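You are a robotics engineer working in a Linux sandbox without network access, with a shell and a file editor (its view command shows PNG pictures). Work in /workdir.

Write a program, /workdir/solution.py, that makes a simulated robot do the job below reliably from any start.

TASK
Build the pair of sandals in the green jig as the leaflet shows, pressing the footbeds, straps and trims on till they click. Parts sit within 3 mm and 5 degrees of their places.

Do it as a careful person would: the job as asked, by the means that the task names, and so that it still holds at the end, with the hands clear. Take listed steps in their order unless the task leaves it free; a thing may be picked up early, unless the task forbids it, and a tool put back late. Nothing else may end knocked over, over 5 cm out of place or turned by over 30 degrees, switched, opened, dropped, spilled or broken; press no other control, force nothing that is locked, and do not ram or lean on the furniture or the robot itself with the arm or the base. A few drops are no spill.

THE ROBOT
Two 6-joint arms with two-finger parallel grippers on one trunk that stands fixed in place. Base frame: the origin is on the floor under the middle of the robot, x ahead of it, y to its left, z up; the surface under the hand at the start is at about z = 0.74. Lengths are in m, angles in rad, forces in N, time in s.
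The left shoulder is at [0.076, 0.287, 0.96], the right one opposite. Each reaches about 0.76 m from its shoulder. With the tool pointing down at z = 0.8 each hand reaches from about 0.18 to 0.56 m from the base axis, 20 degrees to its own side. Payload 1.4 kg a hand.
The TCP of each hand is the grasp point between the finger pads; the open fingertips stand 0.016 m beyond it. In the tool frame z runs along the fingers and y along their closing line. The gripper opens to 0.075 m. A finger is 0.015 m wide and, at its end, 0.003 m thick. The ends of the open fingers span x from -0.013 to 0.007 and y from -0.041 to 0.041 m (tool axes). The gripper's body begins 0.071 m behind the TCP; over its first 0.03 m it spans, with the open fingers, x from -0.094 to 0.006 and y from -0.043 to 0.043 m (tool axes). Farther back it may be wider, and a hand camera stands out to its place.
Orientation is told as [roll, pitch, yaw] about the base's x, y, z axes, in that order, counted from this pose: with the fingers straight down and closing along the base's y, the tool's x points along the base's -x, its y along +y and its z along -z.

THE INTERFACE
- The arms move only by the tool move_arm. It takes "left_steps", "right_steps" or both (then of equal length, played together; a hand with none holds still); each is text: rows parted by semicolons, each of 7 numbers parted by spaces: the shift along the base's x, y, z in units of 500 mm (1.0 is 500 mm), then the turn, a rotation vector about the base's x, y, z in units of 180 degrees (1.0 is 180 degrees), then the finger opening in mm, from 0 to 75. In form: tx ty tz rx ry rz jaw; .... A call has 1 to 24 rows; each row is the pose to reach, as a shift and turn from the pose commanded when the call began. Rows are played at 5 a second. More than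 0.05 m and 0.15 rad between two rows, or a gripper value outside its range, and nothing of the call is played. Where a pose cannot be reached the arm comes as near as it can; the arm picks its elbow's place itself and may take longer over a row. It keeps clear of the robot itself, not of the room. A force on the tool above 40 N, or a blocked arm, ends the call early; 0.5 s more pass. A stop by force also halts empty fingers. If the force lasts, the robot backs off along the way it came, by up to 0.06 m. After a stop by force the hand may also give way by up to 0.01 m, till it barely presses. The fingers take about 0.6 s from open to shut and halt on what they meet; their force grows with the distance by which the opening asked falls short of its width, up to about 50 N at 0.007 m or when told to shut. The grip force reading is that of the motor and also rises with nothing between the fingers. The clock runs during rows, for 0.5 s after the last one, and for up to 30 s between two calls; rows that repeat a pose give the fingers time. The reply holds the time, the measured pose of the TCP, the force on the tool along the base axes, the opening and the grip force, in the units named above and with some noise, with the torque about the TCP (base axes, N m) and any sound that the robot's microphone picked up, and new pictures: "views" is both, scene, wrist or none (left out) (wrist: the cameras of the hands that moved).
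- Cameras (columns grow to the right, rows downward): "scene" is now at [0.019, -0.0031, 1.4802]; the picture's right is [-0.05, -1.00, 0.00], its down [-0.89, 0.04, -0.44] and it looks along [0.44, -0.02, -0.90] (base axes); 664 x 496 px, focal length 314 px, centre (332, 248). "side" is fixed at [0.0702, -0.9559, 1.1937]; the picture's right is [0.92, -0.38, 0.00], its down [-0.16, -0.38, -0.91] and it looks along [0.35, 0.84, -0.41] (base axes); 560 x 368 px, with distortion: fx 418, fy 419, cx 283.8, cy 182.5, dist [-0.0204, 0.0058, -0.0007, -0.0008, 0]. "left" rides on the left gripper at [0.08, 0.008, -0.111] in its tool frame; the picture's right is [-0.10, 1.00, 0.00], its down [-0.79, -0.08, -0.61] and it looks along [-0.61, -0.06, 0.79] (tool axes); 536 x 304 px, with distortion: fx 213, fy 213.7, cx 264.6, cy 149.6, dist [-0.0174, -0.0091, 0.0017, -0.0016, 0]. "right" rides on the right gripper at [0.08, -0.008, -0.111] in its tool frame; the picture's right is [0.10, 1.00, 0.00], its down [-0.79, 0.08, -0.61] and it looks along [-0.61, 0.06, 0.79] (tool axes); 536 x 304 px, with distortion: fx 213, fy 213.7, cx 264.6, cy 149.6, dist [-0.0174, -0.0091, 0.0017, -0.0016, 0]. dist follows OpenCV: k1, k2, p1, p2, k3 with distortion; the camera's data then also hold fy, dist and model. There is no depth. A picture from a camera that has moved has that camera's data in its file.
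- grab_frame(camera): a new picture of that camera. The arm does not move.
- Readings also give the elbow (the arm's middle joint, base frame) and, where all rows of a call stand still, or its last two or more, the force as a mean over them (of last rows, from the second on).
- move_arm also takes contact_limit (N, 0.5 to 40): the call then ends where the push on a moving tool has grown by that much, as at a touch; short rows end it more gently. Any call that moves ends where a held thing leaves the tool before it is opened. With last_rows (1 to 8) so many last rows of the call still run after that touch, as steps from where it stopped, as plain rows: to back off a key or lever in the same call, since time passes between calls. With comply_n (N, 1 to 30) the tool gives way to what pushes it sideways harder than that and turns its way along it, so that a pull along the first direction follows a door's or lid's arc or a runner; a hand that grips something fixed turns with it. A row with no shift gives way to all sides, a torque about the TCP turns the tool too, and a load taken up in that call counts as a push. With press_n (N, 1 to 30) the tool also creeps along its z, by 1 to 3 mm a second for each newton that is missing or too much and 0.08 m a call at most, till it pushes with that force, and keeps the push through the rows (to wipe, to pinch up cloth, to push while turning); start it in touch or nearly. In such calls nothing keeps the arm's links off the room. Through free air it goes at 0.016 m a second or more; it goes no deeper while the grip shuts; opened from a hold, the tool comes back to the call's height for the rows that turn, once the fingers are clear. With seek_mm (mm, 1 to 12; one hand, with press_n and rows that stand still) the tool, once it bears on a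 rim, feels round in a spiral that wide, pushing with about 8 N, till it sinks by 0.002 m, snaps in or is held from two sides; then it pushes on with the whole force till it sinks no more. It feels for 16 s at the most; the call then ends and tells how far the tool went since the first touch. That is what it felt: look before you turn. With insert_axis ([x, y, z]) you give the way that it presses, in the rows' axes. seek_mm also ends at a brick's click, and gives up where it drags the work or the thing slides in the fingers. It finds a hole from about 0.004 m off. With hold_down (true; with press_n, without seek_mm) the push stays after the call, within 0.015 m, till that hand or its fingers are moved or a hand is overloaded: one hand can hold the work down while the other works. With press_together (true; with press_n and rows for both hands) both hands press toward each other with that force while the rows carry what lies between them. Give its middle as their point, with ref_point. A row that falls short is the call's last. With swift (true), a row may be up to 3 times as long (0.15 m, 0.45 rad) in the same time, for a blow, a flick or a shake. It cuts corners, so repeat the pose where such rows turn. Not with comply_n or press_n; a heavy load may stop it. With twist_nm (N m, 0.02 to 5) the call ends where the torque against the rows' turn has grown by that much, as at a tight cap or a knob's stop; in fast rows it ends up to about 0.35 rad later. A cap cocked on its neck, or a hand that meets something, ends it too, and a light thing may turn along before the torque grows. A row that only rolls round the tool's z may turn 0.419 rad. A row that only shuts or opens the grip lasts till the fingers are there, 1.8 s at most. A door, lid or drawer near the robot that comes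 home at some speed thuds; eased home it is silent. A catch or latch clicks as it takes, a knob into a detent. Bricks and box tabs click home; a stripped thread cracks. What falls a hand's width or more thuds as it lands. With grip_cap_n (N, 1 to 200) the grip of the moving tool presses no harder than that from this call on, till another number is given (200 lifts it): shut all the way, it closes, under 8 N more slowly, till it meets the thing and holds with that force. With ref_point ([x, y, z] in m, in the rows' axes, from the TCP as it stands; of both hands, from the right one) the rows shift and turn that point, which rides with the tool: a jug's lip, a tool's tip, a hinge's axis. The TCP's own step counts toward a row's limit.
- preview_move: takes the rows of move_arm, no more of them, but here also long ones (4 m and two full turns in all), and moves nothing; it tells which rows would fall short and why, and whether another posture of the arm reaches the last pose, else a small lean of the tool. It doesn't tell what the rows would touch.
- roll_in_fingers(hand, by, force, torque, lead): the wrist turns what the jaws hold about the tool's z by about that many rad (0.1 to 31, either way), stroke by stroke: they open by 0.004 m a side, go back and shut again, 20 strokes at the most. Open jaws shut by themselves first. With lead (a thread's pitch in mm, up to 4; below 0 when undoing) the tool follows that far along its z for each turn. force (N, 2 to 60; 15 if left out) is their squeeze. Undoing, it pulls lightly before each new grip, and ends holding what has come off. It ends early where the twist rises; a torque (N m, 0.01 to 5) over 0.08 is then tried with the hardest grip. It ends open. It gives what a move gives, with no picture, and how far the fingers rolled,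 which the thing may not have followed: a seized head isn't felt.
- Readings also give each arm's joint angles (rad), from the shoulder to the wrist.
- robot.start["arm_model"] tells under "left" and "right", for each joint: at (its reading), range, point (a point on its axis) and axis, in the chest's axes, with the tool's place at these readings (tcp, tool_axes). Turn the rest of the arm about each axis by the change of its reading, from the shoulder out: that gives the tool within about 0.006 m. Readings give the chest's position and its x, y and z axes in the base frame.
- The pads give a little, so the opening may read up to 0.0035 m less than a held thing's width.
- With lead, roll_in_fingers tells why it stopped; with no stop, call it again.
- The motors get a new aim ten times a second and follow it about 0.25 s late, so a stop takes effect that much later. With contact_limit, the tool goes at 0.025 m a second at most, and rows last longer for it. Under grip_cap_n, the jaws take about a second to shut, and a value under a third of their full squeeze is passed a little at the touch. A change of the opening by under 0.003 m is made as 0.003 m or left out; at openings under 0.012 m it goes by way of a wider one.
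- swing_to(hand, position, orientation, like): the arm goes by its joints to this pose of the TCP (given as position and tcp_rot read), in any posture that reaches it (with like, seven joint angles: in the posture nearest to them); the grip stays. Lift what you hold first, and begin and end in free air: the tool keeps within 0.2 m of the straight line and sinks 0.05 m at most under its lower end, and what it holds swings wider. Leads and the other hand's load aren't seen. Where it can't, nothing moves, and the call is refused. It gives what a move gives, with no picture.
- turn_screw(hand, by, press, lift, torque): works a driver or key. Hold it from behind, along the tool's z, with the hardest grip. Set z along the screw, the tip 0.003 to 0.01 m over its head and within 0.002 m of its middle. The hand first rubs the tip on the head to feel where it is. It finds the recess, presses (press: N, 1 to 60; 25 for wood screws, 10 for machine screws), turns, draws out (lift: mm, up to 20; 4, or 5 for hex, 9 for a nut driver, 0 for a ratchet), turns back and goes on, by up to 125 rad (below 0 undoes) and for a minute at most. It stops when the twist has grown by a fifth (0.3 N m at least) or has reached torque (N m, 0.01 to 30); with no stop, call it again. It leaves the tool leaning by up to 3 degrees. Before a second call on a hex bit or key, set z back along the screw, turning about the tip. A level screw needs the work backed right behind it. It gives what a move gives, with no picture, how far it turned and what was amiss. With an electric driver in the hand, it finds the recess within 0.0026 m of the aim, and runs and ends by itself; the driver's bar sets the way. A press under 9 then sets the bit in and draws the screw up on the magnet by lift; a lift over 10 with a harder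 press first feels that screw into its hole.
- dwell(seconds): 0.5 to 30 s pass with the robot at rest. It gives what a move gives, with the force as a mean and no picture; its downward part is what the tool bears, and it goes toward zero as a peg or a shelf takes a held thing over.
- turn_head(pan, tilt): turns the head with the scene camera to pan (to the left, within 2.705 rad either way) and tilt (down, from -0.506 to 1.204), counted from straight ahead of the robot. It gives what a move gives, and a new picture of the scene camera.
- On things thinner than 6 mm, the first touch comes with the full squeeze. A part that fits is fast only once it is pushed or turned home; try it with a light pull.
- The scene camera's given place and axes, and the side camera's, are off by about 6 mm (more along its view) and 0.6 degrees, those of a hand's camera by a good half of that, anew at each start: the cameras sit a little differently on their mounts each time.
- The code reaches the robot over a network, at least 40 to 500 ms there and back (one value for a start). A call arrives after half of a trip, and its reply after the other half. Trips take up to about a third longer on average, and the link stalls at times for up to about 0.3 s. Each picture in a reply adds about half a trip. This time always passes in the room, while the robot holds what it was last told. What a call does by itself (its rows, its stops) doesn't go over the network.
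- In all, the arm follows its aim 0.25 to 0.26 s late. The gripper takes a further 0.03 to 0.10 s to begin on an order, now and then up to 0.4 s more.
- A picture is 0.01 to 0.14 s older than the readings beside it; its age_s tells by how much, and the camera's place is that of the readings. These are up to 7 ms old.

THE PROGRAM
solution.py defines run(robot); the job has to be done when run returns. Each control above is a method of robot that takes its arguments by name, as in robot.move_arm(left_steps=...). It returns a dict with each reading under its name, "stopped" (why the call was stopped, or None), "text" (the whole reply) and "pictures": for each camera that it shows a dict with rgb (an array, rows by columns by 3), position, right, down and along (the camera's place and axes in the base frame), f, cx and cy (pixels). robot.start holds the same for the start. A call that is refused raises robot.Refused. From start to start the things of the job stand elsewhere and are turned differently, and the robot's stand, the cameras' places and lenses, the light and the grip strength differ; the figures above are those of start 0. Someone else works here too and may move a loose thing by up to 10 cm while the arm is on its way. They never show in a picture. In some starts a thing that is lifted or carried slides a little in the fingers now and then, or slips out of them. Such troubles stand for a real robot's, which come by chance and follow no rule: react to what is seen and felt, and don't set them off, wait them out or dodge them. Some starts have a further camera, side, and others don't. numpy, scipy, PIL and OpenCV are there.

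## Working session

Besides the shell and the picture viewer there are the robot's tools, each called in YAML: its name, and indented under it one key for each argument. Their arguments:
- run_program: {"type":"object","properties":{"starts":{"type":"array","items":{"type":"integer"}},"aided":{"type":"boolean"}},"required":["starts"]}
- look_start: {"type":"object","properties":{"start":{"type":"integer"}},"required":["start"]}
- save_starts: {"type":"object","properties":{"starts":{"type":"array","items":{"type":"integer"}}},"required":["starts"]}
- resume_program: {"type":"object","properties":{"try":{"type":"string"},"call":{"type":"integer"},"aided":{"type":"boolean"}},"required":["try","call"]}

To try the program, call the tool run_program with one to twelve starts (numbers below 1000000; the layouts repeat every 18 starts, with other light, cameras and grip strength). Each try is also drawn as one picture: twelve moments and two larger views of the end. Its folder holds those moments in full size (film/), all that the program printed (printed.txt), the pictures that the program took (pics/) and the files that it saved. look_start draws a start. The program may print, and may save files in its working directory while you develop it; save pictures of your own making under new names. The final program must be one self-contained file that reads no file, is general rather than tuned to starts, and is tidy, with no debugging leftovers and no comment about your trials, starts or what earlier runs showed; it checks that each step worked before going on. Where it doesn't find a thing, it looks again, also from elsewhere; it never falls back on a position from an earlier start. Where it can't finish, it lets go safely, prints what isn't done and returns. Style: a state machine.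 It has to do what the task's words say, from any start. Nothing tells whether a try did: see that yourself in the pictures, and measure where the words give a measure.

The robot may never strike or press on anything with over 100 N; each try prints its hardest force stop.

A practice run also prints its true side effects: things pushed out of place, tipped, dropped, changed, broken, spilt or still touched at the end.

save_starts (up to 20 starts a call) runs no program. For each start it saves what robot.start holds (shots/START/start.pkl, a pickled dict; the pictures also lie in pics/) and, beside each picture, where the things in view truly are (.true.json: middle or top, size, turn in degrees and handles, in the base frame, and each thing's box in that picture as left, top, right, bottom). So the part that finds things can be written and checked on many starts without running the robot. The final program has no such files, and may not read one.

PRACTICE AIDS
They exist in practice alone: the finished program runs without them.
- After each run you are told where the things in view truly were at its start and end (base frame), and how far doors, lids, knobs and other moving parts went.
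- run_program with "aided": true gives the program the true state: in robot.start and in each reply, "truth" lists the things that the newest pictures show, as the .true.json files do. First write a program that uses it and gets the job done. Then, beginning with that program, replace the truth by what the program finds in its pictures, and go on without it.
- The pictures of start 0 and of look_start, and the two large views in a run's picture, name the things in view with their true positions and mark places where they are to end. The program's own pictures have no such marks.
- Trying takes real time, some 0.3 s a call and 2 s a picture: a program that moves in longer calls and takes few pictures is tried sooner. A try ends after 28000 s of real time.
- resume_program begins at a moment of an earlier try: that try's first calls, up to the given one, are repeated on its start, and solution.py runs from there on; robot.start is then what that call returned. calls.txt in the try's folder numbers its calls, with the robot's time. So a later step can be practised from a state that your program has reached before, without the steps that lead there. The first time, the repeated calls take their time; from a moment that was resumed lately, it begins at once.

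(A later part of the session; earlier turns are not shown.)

```bash
cd /workdir && cat src/g_arm.py src/f_finder.py
```

```text
# ---------------------------------------------------------------- where the hands truly are

WIDEST = 0.075
BACKLASH = 0.003
# Of each joint: its offset, its give under load (rad per N m) and its lag behind the last motion.
USUAL_ERRORS = np.array([[0, 0, 0, 0, 0, 0], [0, 0.7, 0.5, 9, 12, 7.5], [-2, 0, 0, 0, -1, -1]]) / 1000
ERROR_SPREADS = np.array([[20, 15, 15, 40, 40, 40], [0.01, 1, 1.5, 4, 4, 3], [1, 0.3, 0.3, 0.5, 1, 1]]) / 1000
# The same for how far the readings trail the command, and how much that scatters from move to move.
USUAL_LAGS = np.array([[0, 0, 0, 0, 0, 0], [0, 0, 0, 0, 0, 0], [2.2, 7, 5, 3, 0.8, 3]]) / 1000
LAG_SPREADS = np.array([[5, 6, 6, 6, 6, 6], [0, 1.5, 2, 5, 5, 5], [1, 3, 3, 2, 1, 1.5]]) / 1000
LAG_SCATTER = np.array([1, 2, 3.5, 2.5, 1, 1]) / 1000


def box(x0, x1, y0, y1, z0, z1):
    return np.array(list(itertools.product((x0, x1), (y0, y1), (z0, z1)))) * MM


class Arm:
    """One arm: its readings, what it was last told, and the errors that lie between readings and truth."""

    def __init__(self, side, reply):
        self.side, self.name = side, NAMES[side]
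        self.errors, self.base, self.local = USUAL_ERRORS, np.eye(4), np.eye(4)
        self.joints, self.slack, self.load = None, np.zeros(6), np.zeros(6)
        self.read(reply)
        self.aim, self.jaw, self.adrift = self.joints, min(self.opening, WIDEST), False
        self.lags, self.lag_covariance = USUAL_LAGS, LAG_SPREADS.T[:, None] ** 2 * np.eye(3)
        self.given_mount = invert(chain(side, self.joints)[0]) @ Picture(reply["pictures"][self.name]).pose
        self.fingertips = Estimate(invert(self.given_mount), reframe(self.given_mount) @ spread((2.2, 2.2, 4.5), 0.2))
        self.mount = self.given_mount

    def read(self, reply):
        rotation = pose(Rotation.from_euler("xyz", reply[self.name + "_tcp_rot"]).as_matrix())
        self.follow(shift(*reply[self.name + "_position"]) @ rotation @ DOWNWARD)
        self.opening = reply[self.name + "_grip_width"]
        self.force = np.array(reply[self.name + "_contact_force"])

    def follow(self, reading):
        joints = solve(self.side, reading)
        if self.joints is not None:
            self.slack = np.clip(self.slack + (joints - self.joints) / BACKLASH, -1, 1)
        self.joints = joints

    def causes(self, joints):
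        slack = np.clip(self.slack + (joints - self.joints) / BACKLASH, -1, 1)
        return np.array([np.ones(6), weight_torques(self.side, joints) + self.load, slack])

    @property
    def tool(self):
        joints = self.joints + (self.errors * self.causes(self.joints)).sum(0)
        return self.local @ self.base @ chain(self.side, joints)[0]

    @property
    def fingers(self):
        return fingers(self.tool, self.opening)

    def joints_for(self, tool):
        """The readings at which the tool truly has this pose."""
        true = solve(self.side, invert(self.local @ self.base) @ tool)
        joints = true - (self.errors * self.causes(self.joints)).sum(0)
        return true - (self.errors * self.causes(joints)).sum(0)

    def rough_joints(self, tools):
        """The same for many poses, without the errors that depend on load."""
        return solve(self.side, invert(self.base) @ tools) - self.errors[0]

    def aim_for(self, joints):
        return joints + (self.lags * self.causes(joints)).sum(0)

    def torques(self, joints, force):
        """What an upward force on the fingertips does about each joint."""
        return torques(self.side, joints, apply(chain(self.side, joints)[0], (0, 0, 0.008)), (0, 0, force))

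    def pushing_aim(self, joints, slack, force):
        """The command that makes the hand push straight down in this posture."""
        lag = (self.lags * [np.ones(6), weight_torques(self.side, joints), slack]).sum(0)
        return joints + lag - self.torques(joints, force) / STIFFNESS

    def balls(self, joints):
        """The links and the hand in one or many postures."""
        tools = self.base @ chain(self.side, joints + self.errors[0])[0]
        return np.concatenate([link_balls(self.side, joints), carry(tools, hand_balls(self.jaw or self.opening))], -2)

    def learn_lag(self):
        """A Kalman step for each joint, after a move through free air."""
        causes = self.causes(self.joints).T
        self.lag_covariance[:, 0, 0] += (0.3 * LAG_SCATTER) ** 2
        pull = np.einsum("jab,jb->ja", self.lag_covariance, causes)
        gain = pull / ((pull * causes).sum(1) + LAG_SCATTER ** 2)[:, None]
        miss = np.clip(self.aim - self.aim_for(self.joints), -0.02, 0.02)
        self.lags = self.lags + (gain * miss[:, None]).T
        self.lag_covariance = self.lag_covariance - gain[:, :, None] * pull[:, None]

    def picture(self, reply):
        picture = Picture(reply["pictures"][self.name])
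        self.follow(picture.pose @ invert(self.given_mount))
        picture.pose = self.tool @ self.mount
        width = 500 * self.opening + 27
        picture.block(apply(self.tool, box(-94, 8, -width, width, -56, -110)), 2)
        picture.block(apply(self.tool, box(-94, 8, -45, 45, -66, -130)), 2)
        return picture

    def find_fingers(self, picture):
        """Measures how the camera sits on the hand, from the fingers' outlines."""
        found = fit([picture], fingers(np.eye(4), self.opening), picture.pose @ self.fingertips.pose,
                    self.fingertips.doubt)
        if found.support > 0.6:
            self.fingertips = Estimate(invert(picture.pose) @ found.pose, found.doubt, found.support)
            self.mount = invert(self.fingertips.pose)
        self.view = picture.without(fingers(picture.pose @ self.fingertips.pose, self.opening))


class Calibration:
    """Finds the arms' errors and the jig's pose from all that the hands' cameras have seen of the jig.

    The unknowns: six of the jig and the trunk, then for each arm its joints' errors, its camera and its base.
    """

    JIG_DOUBT = spread((15, 15, 0), (0, 0, 2))[:, [0, 1, 5]]
    TRUNK_DOUBT = reframe(shift(z=LINKS[0, 2])) @ spread((0, 0, 4), (0.5, 1.2, 0))[:, 2:5]
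    OWN = {1: slice(6, 36), -1: slice(36, 66)}

    def __init__(self, arms, jig):
        self.arms, self.first_guess, self.jig = arms, jig, jig
        self.sightings = []
        self.state, self.covariance = np.zeros(66), np.eye(66)

    @staticmethod
    def base_doubt(arm):
        return reframe(shift(*LINKS[0] * (1, arm.side, 1))) @ spread(2, 0.25)

    def predict(self, arm, joints, causes):
        """The jig as the camera should see it, how that depends on the unknowns, and its scatter."""
        joints = joints + (arm.errors * causes).sum(0)
        tool = arm.base @ chain(arm.side, joints)[0]
        at_base, at_tool = reframe(invert(self.jig) @ arm.base), reframe(invert(self.jig) @ tool)
        motions = at_base @ screws(arm.side, joints)
        slopes = np.zeros((6, len(self.state)))
        slopes[:, :6] = np.c_[self.JIG_DOUBT, -at_base @ self.TRUNK_DOUBT]
        slopes[:, self.OWN[arm.side]] = np.hstack([*(-motions * (causes * ERROR_SPREADS)[:, None]),
                                                   at_tool @ arm.fingertips.doubt, -at_base @ self.base_doubt(arm)])
        scatter = np.c_[motions * (0.0008, 0.0003, 0.0003, 0.0005, 0.0006, 0.0006), at_tool @ spread(0.25, 0.08)]
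        return invert(tool @ arm.mount) @ self.jig, slopes, scatter @ scatter.T

    def doubt(self, arm):
        """How unsure the jig's pose is from where the camera stands now."""
        _, slopes, scatter = self.predict(arm, arm.joints, arm.causes(arm.joints))
        return np.linalg.cholesky(slopes @ self.covariance @ slopes.T + scatter)

    def gain(self, arm, joints):
        """How much a look from this posture would tell."""
        _, slopes, scatter = self.predict(arm, joints, arm.causes(joints))
        noise = scatter + spread(0.5, 0.2) ** 2
        return np.linalg.slogdet(slopes @ self.covariance @ slopes.T + noise)[1] - np.linalg.slogdet(noise)[1]

    def add(self, arm, picture, found):
        self.sightings.append((arm, arm.joints, arm.causes(arm.joints), invert(picture.pose) @ found.pose,
                               found.doubt @ found.doubt.T))
        for _ in range(2 if len(self.sightings) < 12 else 1):
            self.improve()

    def improve(self):
        information, pull = np.eye(len(self.state)), -self.state
        for arm, joints, causes, seen, noise in self.sightings:
            due, slopes, scatter = self.predict(arm, joints, causes)
            miss = to_vector(invert(due) @ seen)
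            weights = np.linalg.inv(noise + scatter)
            if len(self.sightings) > 12:
                weights /= 1 + miss @ weights @ miss / 40
            information += slopes.T @ weights @ slopes
            pull = pull + slopes.T @ weights @ miss
        self.covariance = np.linalg.inv(information)
        self.state = self.state + self.covariance @ pull
        self.jig = self.first_guess @ from_vector(self.JIG_DOUBT @ self.state[:3])
        for arm in self.arms:
            errors, camera, base = np.split(self.state[self.OWN[arm.side]], (18, 24))
            arm.errors = USUAL_ERRORS + errors.reshape(3, 6) * ERROR_SPREADS
            arm.mount = invert(arm.fingertips.pose @ from_vector(arm.fingertips.doubt @ camera))
            arm.base = from_vector(self.TRUNK_DOUBT @ self.state[3:6] + self.base_doubt(arm) @ base)


# ---------------------------------------------------------------- moving

class Rig:
    """The robot's controls, told in true poses."""

    def __init__(self, robot):
        self.robot = robot
        self.arms = {side: Arm(side, robot.start) for side in SIDES}
        self.snaps = 0

    def call(self, control, **arguments):
        reply = getattr(self.robot, control)(**arguments)
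        for arm in self.arms.values():
            arm.read(reply)
        self.snaps += reply["text"].count("snap")
        return reply

    def play(self, arm, postures, **options):
        """Sends postures as rows."""
        for batch in np.array_split(postures, (len(postures) + 23) // 24):
            start, *tools = chain(arm.side, [arm.aim, *batch])[0]
            rows = [[*offset(start, tool) / np.repeat((0.5, np.pi), 3), arm.jaw / MM] for tool in tools]
            text = "; ".join(" ".join(f"{value:.6f}" for value in row) for row in rows)
            reply = self.call("move_arm", **{arm.name + "_steps": text}, **options)
            arm.aim = batch[-1]
            if reply["stopped"] or "commanded pose" in reply["text"]:
                arm.adrift = True
                raise Trouble(f"the {arm.name} arm was stopped: {reply['stopped'] or 'it is held back'}")

    def sweep(self, arm, aims, pace=0.04):
        """Goes through these commands, by the joints, in rows of at most `pace`."""
        postures = [arm.aim]
        for aim in aims:
            tools = chain(arm.side, np.linspace(postures[-1], aim, 21))[0]
            steps = np.array([offset(a, b) for a, b in zip(tools, tools[1:])])
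            count = 20 * max(norm(steps[:, :3]).max() / pace, norm(steps[:, 3:]).max() / 0.135)
            postures += list(np.linspace(postures[-1], aim, int(count) + 2)[1:])
        self.play(arm, postures[1:])

    def arrive(self, arm):
        """Checks a move through free air, and learns from it."""
        if abs(arm.aim - arm.aim_for(arm.joints)).max() > 0.05:
            arm.adrift = True
            raise Trouble(f"the {arm.name} arm fell short of its aim")
        arm.learn_lag()

    def glide(self, arm, tool, pace=0.02, free=True):
        """Goes to a pose in a straight line."""
        start = arm.tool
        way = offset(start, tool)
        shares = np.linspace(0, 1, int(max(norm(way[:3]) / 0.02, norm(way[3:]) / 0.1)) + 2)[1:]
        self.sweep(arm, [arm.aim_for(arm.joints_for(displaced(start, way * share))) for share in shares], pace)
        if free:
            self.arrive(arm)

    def steer(self, arm, tool, across=1 * MM, upright=2 * MM, tries=3, pace=0.02):
        """Glides to a pose, and corrects till it is near enough."""
        for _ in range(tries):
            self.glide(arm, tool, pace)
            miss = offset(arm.tool, tool)
            if norm(miss[:2]) < across and abs(miss[2]) < upright:
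                break

    def grip(self, arm, opening, force=200):
        arm.jaw = min(opening, WIDEST)
        self.play(arm, [arm.aim] * 3, grip_cap_n=force)

    def bear_down(self, arm, tool, *forces):
        """Pushes straight down with each force in turn on what the hand rests on, keeping the hand over this pose."""
        tool, aims = shift(z=arm.tool[2, 3] - tool[2, 3]) @ tool, []
        for force in forces:
            arm.load = arm.torques(arm.joints, force)
            aims.append(arm.pushing_aim(arm.joints_for(tool), np.zeros(6), force))
        self.sweep(arm, aims, 0.016)

    def stroke(self, arm, tool, points, force):
        """Leans on the work at a pose, and goes through points (x + yj) around it."""
        slack, before, aims = arm.slack, arm.joints, []
        for row, point in enumerate([0, 0, 0, *points]):
            joints = arm.joints_for(shift(point.real, point.imag) @ tool)
            slack, before = np.clip(slack + (joints - before) / BACKLASH, -1, 1), joints
            aims.append(arm.pushing_aim(joints, slack, force * min(row / 2, 1)))
        self.play(arm, aims)

    def feel_around(self, arm, tool, radius):
        """Circles outward from a pose, so that a held part drops into its place."""
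        turns = np.arange(19)
        ring = np.exp(2j * np.pi * turns / 6.5) * radius * (0.35 + 0.65 * (turns + 1) / len(turns))
        self.stroke(arm, tool, [*ring, 0, 0], 2.5)

    def take_stock(self, arm):
        """Sets the command anew, where a stop has left it unknown."""
        arm.load = np.zeros(6)
        reading = chain(arm.side, arm.aim_for(arm.joints))[0]
        angles = Rotation.from_matrix((reading @ DOWNWARD)[:3, :3]).as_euler("xyz")
        arm.aim, arm.adrift = arm.aim_for(arm.joints), False
        self.call("swing_to", hand=arm.name, position=reading[:3, 3].tolist(), orientation=angles.tolist())

    def look(self, arm):
        reply = self.robot.grab_frame(camera=arm.name)
        self.snaps += reply["text"].count("snap")
        return arm.picture(reply)


# ---------------------------------------------------------------- finding parts on the bench

WHITENING = np.array([[0.3, 0.4, 0.3], [2.5, -2.5, 0], [0, 1.8, -1.8]], np.float32)
SHADOW = (-0.45, -0.48, -0.5, 0)
PASS_MARKS = dict(zip(KINDS, (0.62, 0.6, 0.62, 0.62, 0.58, 0.62, 0.6, 0.5, 0.68)))


def logarithm(colours):
    return np.log(colours).astype(np.float32) @ WHITENING.T


def blur(image, width):
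    return cv2.GaussianBlur(image, (0, 0), max(width, 0.1), borderType=cv2.BORDER_REPLICATE)


def flatten(eye, points):
    """The spots of the bench that these points hide from an eye."""
    return eye[:2] + (points - eye)[..., :2] * (eye[2] - TABLE) / np.maximum(eye[2] - points[..., 2:], 0.02)


class Overhead:
    """A square patch of a picture laid flat on the bench, with slow changes of light taken out."""

    HALO = 8 * MM

    def __init__(self, picture, centre, size, pitch):
        self.eye, self.pitch, self.size = picture.pose[:3, 3], pitch, size
        steps = (np.arange(size) - size // 2) * pitch
        self.corner = np.asarray(centre) + steps[0]
        x, y = np.meshgrid(steps + centre[0], steps + centre[1])
        local = apply(invert(picture.pose), np.stack([x, y, np.full_like(x, TABLE)], -1))
        pixels = picture.pixels(local)
        valid = (picture.sees(pixels) & (local[..., 2] > 0.03)).astype(np.float32)
        middle = size // 2
        grain = pitch / np.sqrt(abs(np.linalg.det([pixels[middle + 1, middle] - pixels[middle, middle],
                                                   pixels[middle, middle + 1] - pixels[middle, middle]])) + 1e-6)
        self.softness = np.hypot(min(0.7 * grain / pitch, 3), 0.7)
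        self.seen = valid.mean()
        colours = blur(logarithm(picture.sample(pixels) + 8), 0.7) * valid[..., None]
        slow = blur(colours, self.HALO / pitch) / (blur(valid, self.HALO / pitch)[..., None] + 1e-6)
        detail = (colours - slow) * valid[..., None]
        self.spectra = self.transform(detail, (detail ** 2).sum(-1), valid)

    def transform(self, *layers):
        return fft.rfft2(np.moveaxis(np.dstack(layers), -1, 0), (self.size, self.size))

    def template(self, shape, placement):
        """How the part would look here, the zone that tells of it, and the corner of both."""
        points = apply(placement, shape.points)
        flat = flatten(self.eye, points)
        margin = 0.5 * self.HALO + 2 * self.pitch
        both = np.vstack([flat, points[:, :2]])
        corner = both.min(0) - margin
        size = np.clip((both.max(0) + margin - corner) / self.pitch + 1, 1, self.size).astype(int)
        canvas = np.zeros((2 * size[1], 2 * size[0], 4), np.float32)
        flat, below = np.split(np.rint((((both - corner) / self.pitch) * 2 + 0.5) * 16).astype(np.int32), 2)
        for triangle in below[shape.faces[shape.normals @ placement[2, :3] > 0.1]]:
            cv2.fillConvexPoly(canvas, triangle, SHADOW, cv2.LINE_8, 4)
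        canvas = blur(canvas, 3 * MM / self.pitch)
        facing = ((shape.normals @ placement[:3, :3].T) * (self.eye - points[shape.faces[:, 0]])).sum(1) > 0
        order = np.flatnonzero(facing)[np.argsort(points[shape.faces[facing], 2].mean(1))]
        shades = np.c_[shape.shades(placement, self.eye)[order] - 1, np.ones(len(order))]
        for triangle, shade in zip(flat[shape.faces[order]], shades.tolist()):
            cv2.fillConvexPoly(canvas, triangle, shade, cv2.LINE_8, 4)
        canvas = cv2.resize(canvas, tuple(size.tolist()), interpolation=cv2.INTER_AREA)
        colours = logarithm(1 + 0.92 * blur(canvas[..., :3], self.softness))
        detail = colours - cv2.GaussianBlur(colours, (0, 0), self.HALO / self.pitch, borderType=cv2.BORDER_CONSTANT)
        zone = np.minimum(blur(canvas[..., 3], 0.25 * margin / self.pitch + 0.5) * 5, 1)
        return detail, zone, corner

    def match(self, shape, placement):
        """Slides the part over the patch: the likeness (1 at best) at each place, and the first place's shift."""
        detail, zone, corner = self.template(shape, placement)
        own = (detail ** 2).sum(-1) * zone
        products = self.spectra * self.transform(detail * zone[..., None], zone, 0.6 * own).conj()
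        shared, total = fft.irfft2([products[:3].sum(0), products[3:].sum(0)], (self.size, self.size))
        rows, columns = self.size + 1 - np.array(zone.shape)
        return (2 * shared / (total + 0.4 * own.sum()))[:rows, :columns], self.corner - corner


def stances(kind):
    """The ways in which a part rests on the bench, each with the turn after which it looks the same."""
    if kind in STRAPS:
        lying = shift(z=STRAPS[kind].band / 2 * MM) @ turn(y=np.pi / 2) @ shift(z=-STRAPS[kind].crown / 2 * MM)
        return [(lying, 2 * np.pi), (np.eye(4), np.pi)]
    return [(np.eye(4), 2 * np.pi / SYMMETRY[kind])]


@dataclass(eq=False)
class Part:
    kind: str
    side: int
    pose: np.ndarray
    score: float = 0.0
    grain: float = 0.0
    support: float = 0.0

    @property
    def identity(self):
        return self.kind, self.side

    @property
    def shape(self):
        return shape_of(self.kind, self.side)

    @property
    def body(self):
        return self.shape, self.pose

    @property
    def points(self):
        return apply(self.pose, self.shape.points)

    @property
    def centre(self):
        return (self.points.min(0) + self.points.max(0)) / 2

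    def overlaps(self, other):
        hulls = [cv2.convexHull(part.points[:, :2].astype(np.float32) / MM) for part in (self, other)]
        return cv2.intersectConvexConvex(*hulls)[0] > 0.25 * min(map(cv2.contourArea, hulls))


def candidates(picture, wanted, centre):
    """The likeliest places of each wanted (kind, side) within about 0.1 m of a point on the bench."""
    found, views = [], {}
    for kind, side in wanted:
        shape = shape_of(kind, side)
        radius = norm(shape.points - shape.points.mean(0)).max()
        size, pitch = (120, 4 * MM) if kind in SOLE_HEIGHTS else (144, 2 * MM)
        view = views[pitch] = views.get(pitch) or Overhead(picture, centre, size, pitch)
        for stance, period in stances(kind) if view.seen > 0.02 else ():
            options = []
            count = int(np.ceil(period * radius / (3.6 * pitch)))
            for yaw in np.arange(count) * period / count:
                placement = shift(*centre, TABLE) @ turn(z=yaw) @ stance
                likeness, first = view.match(shape, placement)
                parallax = 1 - 0.65 * (apply(placement, shape.points)[:, 2].max() - TABLE) / (view.eye[2] - TABLE)
                for _ in range(2):
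                    best, place = cv2.minMaxLoc(likeness)[1::2]
                    if best > 0.3:
                        moved = shift(*(first + np.array(place) * pitch) * parallax) @ placement
                        options.append(Part(kind, side, moved, best))
                    cv2.circle(likeness, place, int(min(radius, 0.04) / pitch), 0, -1)
            found += distinct(options)[:3]
    return found


def tiles(picture):
    """Points that divide what a picture shows of the bench into patches, each seen from about one direction."""
    height = picture.pose[2, 3] - TABLE
    spacing = np.clip(0.3 * height, 0.08, 0.16)
    centres = np.mgrid[0.15:0.63:spacing, -0.72:0.65:spacing].reshape(2, -1).T + spacing / 2
    nearby = level(centres, TABLE)[:, None] + level(circle(0.45 * spacing, corners=6), 0)
    return centres[picture.shows(nearby).any(1) & (norm(centres - picture.pose[:2, 3]) < max(1.35 * height, 0.3))]


def distinct(parts):
    kept = []
    for part in sorted(parts, key=lambda part: -part.score + 40 * part.grain):
        if not any(part.overlaps(other) for other in kept):
            kept.append(part)
    return kept


def examine(picture, part, leeway=1.6):
    """Fits a part's edges, and rates it by these and by its likeness; above 0 is a pass."""
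    leeway += 40 * (part.centre[2] - TABLE)
    doubt = upright_spread(part.pose, (leeway, leeway, 0.1), (0.1, 0.1, 4))
    found = fit([picture], [(part.shape, SAME)], part.pose, doubt, count=150)
    better = Part(part.kind, part.side, found.pose, grain=picture.grain(part.centre), support=found.support)
    flat = np.vstack([flatten(picture.pose[:3, 3], better.points), better.points[:, :2]])
    pitch = (2 if part.kind in SOLE_HEIGHTS else 1.25) * MM
    size = fft.next_fast_len(min(int((np.ptp(flat, axis=0).max() + 0.04) / pitch), 250), True)
    likeness, first = Overhead(picture, (flat.min(0) + flat.max(0)) / 2, size, pitch).match(part.shape, found.pose)
    column, row = np.maximum(np.rint(-first / pitch).astype(int) - 1, 0)
    better.score = (likeness[row:row + 3, column:column + 3].max(initial=0) + found.support) / 2 - PASS_MARKS[part.kind]
    return better


def find_parts(picture, wanted, centres):
    """The parts that a picture shows near these points on the bench."""
    found = [part for centre in centres for part in candidates(picture, wanted, centre)]
    found = [examine(picture, part) for identity in wanted
             for part in distinct([part for part in found if part.identity == identity])[:7]]
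    return distinct([part for part in found if picture.shows(part.points).mean() > 0.4
                     and part.score > (0.1 if part.kind in TRIMS and part.grain > 1.8 * MM else 0)])
```

```bash
cd /workdir && cat src/k_states.py
```

```text
# ---------------------------------------------------------------- the job

HOVER = shift(z=Space.HOVER)
ENTRIES = {"outsole": 5, "cork": 26, "footbed": 6} | dict.fromkeys(STRAPS, TAB) | dict.fromkeys(TRIMS, POST)
SNAPPING = KINDS[2:]
LEANING, PUSHES = 6, (11, 16, 22, 28, 34)


class Assembly:
    """The state machine. Each state is a method that acts, checks, and returns the next state."""

    PATIENCE = 8

    def __init__(self, robot):
        self.rig = Rig(robot)
        self.pilot, self.arms = Pilot(self.rig), self.rig.arms
        self.place = self.spots = self.unseen = self.arm = self.part = self.side = self.pick = self.step = None
        self.early, self.taboos = False, []
        self.setbacks = self.looks = self.misses = self.pushes = self.snaps = 0

    def run(self):
        state = self.survey
        while state:
            try:
                state = state()
            except (Trouble, self.rig.robot.Refused) as trouble:
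                print(f"Setback: {trouble}")
                self.setbacks += 1
                state = None if state == self.finish else self.finish if self.setbacks > self.PATIENCE else self.recover
        self.report()

    @property
    def hold(self):
        return self.pilot.hold

    @property
    def goal(self):
        return self.place.place_of(self.part.kind, self.side)

    @property
    def snapped(self):
        return self.rig.snaps > self.snaps

    def space(self, without, finished=False):
        """The room for the hands as it is, or as it will be once the straps stand on the sandals."""
        return Space(self.arms, self.place.terrain(without, (*SOLE_HEIGHTS, *STRAPS) if finished else None), self.taboos)

    def planner(self, grasps=None):
        part = self.part
        held = [self.hold.grasp._replace(tool=invert(self.hold.relative), cost=np.inf)] if self.hold else []
        return Planner(self.space([part], self.early), self.place.bench, part, self.goal,
                       grasps or grasps_of(*part.identity) + held)

    def travel(self, arm, tool):
        """Moves one hand far; the other one makes room unless it holds the part."""
        self.pilot.terrain = self.place.terrain()
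        if not (self.hold and self.hold.arm is not arm):
            self.pilot.park(self.arms[-arm.side])
        self.pilot.travel(arm, tool)

    # -- getting to know the bench

    def survey(self):
        for arm in self.arms.values():
            arm.find_fingers(self.rig.look(arm))
            self.pilot.park(arm)
        for pan, tilt in ((0.0, 1.0), (0.1, 0.9), (-0.1, 1.1)):
            picture = Picture(self.rig.call("turn_head", pan=pan, tilt=tilt)["pictures"]["scene"])
            jig = find_jig(picture)
            if jig is not None:
                self.place = Workplace(self.arms, picture, jig)
                self.place.observe(picture, tiles(picture))
                return self.calibrate
        raise Trouble("the jig is not to be seen")

    def calibrate(self):
        """Each hand looks at the jig from the postures that tell the most about its arm's errors."""
        calibration = self.place.calibration
        for arm in self.arms.values():
            for view in range(10):
                done = sum(sighting[0] is arm for sighting in calibration.sightings)
                if done == 6:
                    break
                self.pilot.terrain = self.place.terrain()
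                marks = apply(self.place.jig, level(circle(0.11, corners=16), 0))
                tools, shown = self.pilot.outlooks(arm, marks, 0.02 if done else 0.045)
                best = np.argsort(-shown.sum(1))[:40 if done else 1]
                self.travel(arm, max(tools[best], key=lambda tool: calibration.gain(arm, arm.rough_joints(tool))))
                self.place.locate(arm, self.rig.look(arm))
            else:
                raise Trouble(f"the {arm.name} camera does not find the jig")
        self.place.loose = []
        self.place.map_bench(self.overview())
        self.widen_search()
        return self.search

    def overview(self):
        """Parks the arms, and looks over the whole bench with the head."""
        for arm in self.arms.values():
            self.pilot.park(arm)
        picture = Picture(self.rig.robot.grab_frame(camera="scene")["pictures"]["scene"])
        doubt = reframe(invert(self.place.jig) @ picture.pose) @ spread((5, 5, 8), 0.5)
        found = hunt(picture, self.place.work(), self.place.jig, doubt, 0.6, tries=10)
        if found.support > 0.4:
            picture.pose = self.place.jig @ invert(found.pose) @ picture.pose
        self.place.observe(picture, tiles(picture))
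        return picture

    def widen_search(self, lost=None):
        """Weighs each spot of the bench by how likely an unseen part lies there."""
        self.spots = Terrain.grid()[64:300:8, 100:620:8].reshape(-1, 3)
        x, y = apply(invert(self.place.jig), self.spots)[:, :2].T
        self.unseen = np.where((abs(y) < 0.62) & (x > -0.27) & (x < 0.2), np.where(x < -0.03, 1, 0.2), 0)
        self.unseen[(abs(x) < 0.13) & (abs(y) < 0.12)] = 0
        self.unseen *= np.where(abs(y) < 0.45, 1, 0.3)
        if lost is not None:
            self.unseen = self.unseen * 0.1 + np.exp(-(norm(self.spots - lost) / 0.1) ** 2)
        self.looks = 0

    def search(self):
        """Looks with the hands' cameras where nothing has been seen closely, till all parts are known."""
        if not self.place.missing() or self.looks >= 12:
            return self.choose
        self.looks += 1
        self.pilot.terrain = self.place.terrain()
        options = []
        for arm in self.arms.values():
            tools, shown = self.pilot.outlooks(arm, self.spots, 0.03)
            gains = shown @ self.unseen * (1 if arm.side in self.pilot.parked else 1.5)
            options.append((gains.max(), arm, tools[gains.argmax()], shown[gains.argmax()]))
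        _, arm, tool, shown = max(options, key=lambda option: option[0])
        arm.jaw = WIDEST
        self.travel(arm, tool)
        picture = self.rig.look(arm).without(arm.fingers)
        self.place.observe(picture, tiles(picture), self.place.missing())
        self.unseen[shown] *= 0.1
        return self.search

    # -- fetching a part

    def choose(self):
        """Takes the next step of the leaflet, with the part and the sandal that are easiest."""
        kinds = [kind for kind in KINDS if any(kind not in built for built in self.place.built.values())]
        if not kinds:
            return self.finish
        for self.part, self.side, self.early, way in self.options(kinds[0]):
            self.pick = way(self.planner())
            if self.pick:
                self.arm = self.pick.arm
                return self.approach
        self.overview()
        self.widen_search()
        raise Trouble(f"no {kinds[0]} is found within reach")

    def options(self, kind):
        """What may be done next, the most pressing first: part, sandal, whether it is too early, and the way to plan."""
        due = [(part, side) for part in self.place.loose if part.kind == kind or {part.kind, kind} <= set(TRIMS)
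               for side in self.place.sides_for(part)]
        due.sort(key=lambda option: (not self.place.on_jig(option[0]), KINDS.index(option[0].kind),
                                     option[0] is not self.part, option[1] != getattr(self.arm, "side", 1)))
        if kind not in TRIMS:
            later = self.space(self.place.loose, finished=True)
            for part in self.place.loose:
                if part.kind in TRIMS and not np.isfinite(later.takings(part.pose, grasps_of(*part.identity))).any():
                    yield part, self.place.sides_for(part)[0], True, lambda plan: plan.early_pick(self.space([plan.part]))
        yield from ((part, side, False, Planner.best_pick) for part, side in due)
        yield from ((part, side, False, Planner.best_drag) for part, side in due if kind in ("cork", "footbed"))

    def approach(self):
        """Hovers over the part, and makes sure that it lies there as thought."""
        arm, expected, grasp = self.arm, self.part, self.pick.grasp
        arm.jaw = grasp.opening
        self.travel(arm, HOVER @ expected.pose @ grasp.tool)
        picture = self.rig.look(arm).without(arm.fingers)
        found = [part for part in self.place.observe(picture, expected.centre[None, :2])
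                 if part.identity == expected.identity and part.overlaps(expected)]
        if not found:
            self.taboos.append((arm.side, expected.pose @ grasp.tool))
            self.lose(expected.centre)
            self.place.observe(picture, tiles(picture), [expected.identity])
            raise Trouble(f"the {expected.kind} is not where it was seen")
        self.part = found[0]
        change = misfit(expected.kind, expected.pose, self.part.pose)
        if norm(change[:3]) > 0.008 or norm(change[3:]) > 6 * DEG:
            return self.choose
        self.part.pose = expected.pose @ from_vector(change)
        return self.drag if self.pick.slide else self.take

    def lose(self, where):
        self.place.forget(self.part)
        self.pilot.hold = None
        self.widen_search(where)

    def drag(self):
        """Draws a part nearer with the fingertips on its top."""
        arm, tool = self.arm, self.part.pose @ self.pick.grasp.tool
        self.rig.steer(arm, shift(z=6 * MM) @ tool, 3 * MM, 3 * MM)
        self.rig.stroke(arm, tool, np.linspace(0, self.pick.slide, 20), LEANING)
        way = offset(tool, arm.tool)
        self.rig.glide(arm, HOVER @ arm.tool, 0.015)
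        self.part.pose = shift(*way[:2]) @ self.part.pose
        self.setbacks += 1
        return self.choose

    def take(self):
        arm, part, grasp = self.arm, self.part, self.pick.grasp
        self.rig.steer(arm, shift(z=0.018) @ part.pose @ grasp.tool, across=2 * MM, upright=4 * MM)
        doubt = upright_spread(part.pose, (2, 2, 1), (0.5, 0.5, 2))
        found = fit([self.rig.look(arm)], [(part.shape, SAME)], part.pose, doubt, arm.fingers + self.place.work(self.place.jig))
        lying = found.pose if found.support > 0.4 else part.pose
        self.lower(arm, lying @ grasp.tool)
        self.close(arm, grasp, lying)
        self.rig.glide(arm, HOVER @ arm.tool, 0.015)
        return self.inspect

    def lower(self, arm, tool):
        self.rig.glide(arm, tool, 0.006, free=False)
        for _ in range(2):
            miss = offset(arm.tool, tool)
            if norm(miss[:2]) > 1.8 * MM or miss[2] < -1 * MM:
                self.rig.sweep(arm, [arm.aim + arm.joints_for(tool) - arm.joints])

    def close(self, arm, grasp, placement):
        """Shuts the fingers on the part, gently at first, as they draw it to their middle."""
        relative = invert(arm.tool) @ placement
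        self.taboos.append((arm.side, placement @ grasp.tool))
        self.rig.grip(arm, 0, 10)
        self.rig.grip(arm, 0)
        self.place.forget(self.part)
        self.pilot.hold = Hold(arm, self.part.shape, grasp, shift(y=-(relative @ grasp.tool)[1, 3]) @ relative)

    def still_held(self):
        width = self.hold.grasp.width
        return max(width - 8 * MM, 0.6 * MM) < self.hold.arm.opening < width + 6 * MM

    def find_in_hand(self, picture, doubt, others=(), tries=0):
        hold = self.hold
        bodies, others = [(hold.shape, SAME)], hold.arm.fingers + list(others)
        found = fit([picture], bodies, hold.pose, doubt, others)
        if tries and found.support < 0.55:
            found = max(found, hunt(picture, bodies, hold.pose, 3 * doubt, 0.6, others, tries), key=lambda one: one.support)
        if found.support > 0.3:
            hold.relative = invert(hold.arm.tool) @ found.pose
        return found.support > 0.3

    def inspect(self):
        """Finds how the part sits in the fingers, and plans the way on from there."""
        hold = self.hold
        doubt = reframe(invert(hold.relative)) @ spread((2, 0.7, 2), (1.5, 4, 2))
        if not self.still_held() or not self.find_in_hand(self.rig.look(hold.arm), doubt, tries=15):
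            self.put_aside()
            raise Trouble(f"the {self.part.kind} is not held as it should be")
        self.step = self.planner().next_step(hold.arm.side, self.early)
        if self.step is None:
            self.put_aside()
            raise Trouble(f"there is no way to go on with the {self.part.kind}")
        self.misses, self.pushes, self.snaps = 0, 0, self.rig.snaps
        return {"fit": self.align, "rest": self.rest, "pass": self.hand_over}[self.step.action]

    def put_aside(self):
        """Sets whatever is between the fingers down on a bare spot, and lets go."""
        arm, hold = self.hold.arm, self.hold
        tool = self.planner().last_resort(arm, hold.pose) if arm.opening > 0.6 * MM else None
        if tool is not None:
            self.travel(arm, HOVER @ tool)
            self.rig.glide(arm, tool, 0.01, free=False)
        self.lose(hold.pose[:3, 3])
        self.let_go(arm, hold.grasp.opening)

    def let_go(self, arm, opening):
        arm.load = np.zeros(6)
        self.rig.grip(arm, opening)
        self.pilot.hold = None
        self.rig.glide(arm, HOVER @ arm.tool, 0.01)

    # -- changing the grasp

    def rest(self):
        hold, spot = self.hold, self.step.pose
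        self.travel(hold.arm, HOVER @ spot @ invert(hold.relative))
        self.find_in_hand(self.rig.look(hold.arm), spread(1, 1.5))
        self.rig.glide(hold.arm, shift(z=0.01) @ spot @ invert(hold.relative))
        self.rig.glide(hold.arm, shift(z=-3 * MM) @ spot @ invert(hold.relative), 0.005, free=False)
        self.let_go(hold.arm, hold.grasp.opening)
        self.part = Part(self.part.kind, self.part.side, spot, self.part.score, 2 * MM)
        self.place.loose.append(self.part)
        return self.choose

    def hand_over(self):
        hold, grasp = self.hold, self.step.grasp
        giver, taker = hold.arm, self.arms[-hold.arm.side]
        self.travel(giver, self.step.pose @ invert(hold.relative))
        self.find_in_hand(self.rig.look(giver), spread(1, 1.5))
        taker.jaw = grasp.opening
        self.travel(taker, hold.pose @ grasp.tool @ shift(z=-Space.HOVER))
        offered = [(hold.shape, SAME), *fingers(invert(hold.relative), giver.opening)]
        seen = hunt(self.rig.look(taker), offered, hold.pose, spread(4, 2), 0.6, taker.fingers, 10)
        if seen.support < 0.3:
            raise Trouble(f"the {taker.name} hand does not see the {self.part.kind} in the other one")
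        self.rig.steer(taker, seen.pose @ grasp.tool @ shift(z=-0.025), 2 * MM, 3 * MM)
        seen = fit([self.rig.look(taker)], offered, seen.pose, spread(1.5, 1), taker.fingers)
        self.rig.steer(taker, seen.pose @ grasp.tool, 1.5 * MM, 1.5 * MM, pace=0.008)
        self.close(taker, grasp, seen.pose)
        self.arm = taker
        if not self.still_held():
            self.pilot.hold = hold
            self.rig.grip(taker, grasp.opening)
            self.rig.glide(taker, taker.tool @ shift(z=-Space.HOVER), 0.01)
            raise Trouble(f"the {taker.name} hand has missed the {self.part.kind}")
        self.rig.grip(giver, hold.grasp.opening)
        self.rig.glide(giver, giver.tool @ shift(z=-Space.HOVER), 0.012)
        self.pilot.park(giver)
        return self.inspect

    # -- building it in

    def over(self, height):
        """The tool's pose that holds the part this many mm over its place."""
        goal = min(self.goal @ symmetries(self.part.kind), key=lambda pose_: abs(pose_ - self.step.pose)[:3, :3].sum())
        return shift(z=height * MM) @ goal @ invert(self.hold.relative)

    def measure(self):
        """Finds hand, sandal and held part in one picture; returns how the part stands to its place."""
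        hold = self.hold
        picture = self.rig.look(hold.arm)
        self.place.locate(hold.arm, picture, [(hold.shape, hold.relative)])
        if self.place.built[self.side]:
            self.place.find_sandal(picture, self.side, [hold.body, *hold.arm.fingers])
        self.find_in_hand(picture, spread(0.8, 1.2), self.place.work(self.place.jig))
        return misfit(self.part.kind, self.goal, hold.pose)

    def align(self):
        arm, entry = self.hold.arm, ENTRIES[self.part.kind]
        if not self.misses:
            self.travel(arm, self.over(entry + 35))
        self.rig.steer(arm, self.over(entry + 13), 3 * MM, 4 * MM)
        self.measure()
        self.rig.steer(arm, self.over(entry + 5), 1.5 * MM, 2.5 * MM)
        self.measure()
        self.rig.steer(arm, self.over(entry + 3), 0.8 * MM, 2.5 * MM)
        return self.insert

    def insert(self):
        arm, kind = self.hold.arm, self.part.kind
        self.rig.feel_around(arm, self.over(ENTRIES[kind]), (5 if kind in ("cork", "footbed", *STRAPS) else 3.5) * MM)
        if not self.snapped and self.measure()[2] > (ENTRIES[kind] - 2.2) * MM:
            self.misses += 1
            if self.misses > 3:
                raise Trouble(f"the {kind} does not go into its place")
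            self.rig.glide(arm, self.over(ENTRIES[kind] + 13), 0.005, free=False)
            return self.align
        if kind in SNAPPING:
            return self.press
        self.rig.glide(arm, self.over(-4), 0.004, free=False)
        return self.release

    def push_home(self, arm):
        """Pushes in short strokes, harder each time, till the part snaps in or the arm can do no more."""
        anchor = arm.tool
        try:
            self.rig.bear_down(arm, anchor, LEANING)
            for force in PUSHES:
                if not self.snapped:
                    self.rig.bear_down(arm, anchor, force, LEANING)
            self.rig.bear_down(arm, anchor, 0.5)
        except Trouble:
            self.rig.take_stock(arm)

    def press(self):
        self.push_home(self.hold.arm)
        return self.release

    def release(self):
        hold = self.hold
        self.part = Part(*self.part.identity, hold.pose, 1, 1 * MM)
        self.place.loose.append(self.part)
        self.let_go(hold.arm, hold.grasp.loosened)
        return self.verify

    def find_in_place(self):
        """Finds the part that has been let go on its sandal; returns whether it did."""
        arm, part = self.arm, self.part
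        picture = self.rig.look(arm)
        self.place.locate(arm, picture, [(part.shape, invert(arm.tool) @ self.goal)])
        found = hunt(picture, [(part.shape, SAME)], self.goal, spread(2, 2), 0.6, arm.fingers + self.place.work(self.place.jig), 8)
        part.pose = found.pose
        return found.support > 0.3

    def verify(self):
        """Looks whether the part sits in its place; one that has not snapped in is pushed again."""
        part, seen = self.part, self.find_in_place()
        miss = misfit(part.kind, self.goal, part.pose)
        if not self.snapped and (not seen or norm(miss[:2]) > 2.5 * MM or miss[2] > 4 * MM or norm(miss[3:5]) > 4 * DEG):
            if not seen:
                self.lose(part.centre)
            raise Trouble(f"the {part.kind} does not sit in its place")
        if part.kind in SNAPPING and not self.snapped:
            return self.push
        if part.kind == "outsole":
            self.place.outsoles[self.side] = self.place.outsoles[self.side] @ from_vector(miss * (1, 1, 0, 0, 0, 1))
        self.place.forget(part)
        self.place.built[self.side].append(part.kind)
        self.setbacks, self.taboos = 0, []
        return self.search

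    def push(self):
        """Pushes a part home with the fingertips, in the posture in which an arm is strongest."""
        pick = self.planner(touches_of(*self.part.identity)).best_push()
        self.pushes += 1
        if not pick or self.pushes > 2:
            raise Trouble(f"the {self.part.kind} has not snapped in")
        self.arm = arm = pick.arm
        arm.jaw = pick.grasp.opening
        self.taboos.append((arm.side, self.goal @ pick.grasp.tool))
        self.travel(arm, HOVER @ self.goal @ pick.grasp.tool)
        self.rig.steer(arm, shift(z=0.018) @ self.goal @ pick.grasp.tool, 2 * MM, 3 * MM)
        tool = (self.part.pose if self.find_in_place() else self.goal) @ pick.grasp.tool
        self.rig.steer(arm, shift(z=5 * MM) @ tool, 0.8 * MM, 2.5 * MM)
        self.rig.stroke(arm, tool, [0], 2.5)
        self.push_home(arm)
        self.let_go(arm, arm.jaw)
        return self.verify

    # -- trouble, and the end

    def recover(self):
        for arm in self.arms.values():
            if arm.adrift:
                self.rig.take_stock(arm)
                self.rig.glide(arm, shift(z=0.03) @ arm.tool, 0.01, free=False)
        if self.place is None:
            return self.survey
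        if self.unseen is None:
            return self.calibrate
        return self.inspect if self.hold else self.search

    def finish(self):
        if self.hold:
            self.put_aside()
        if self.place:
            self.pilot.terrain = self.place.terrain()
        for arm in self.arms.values():
            self.pilot.park(arm)

    def report(self):
        left = [f"{NAMES[side]} {kind}" for kind in KINDS for side in SIDES
                if not self.place or kind not in self.place.built[side]]
        print("Not built in: " + ", ".join(left) if left else "Both sandals are built.")


def run(robot):
    Assembly(robot).run()
```

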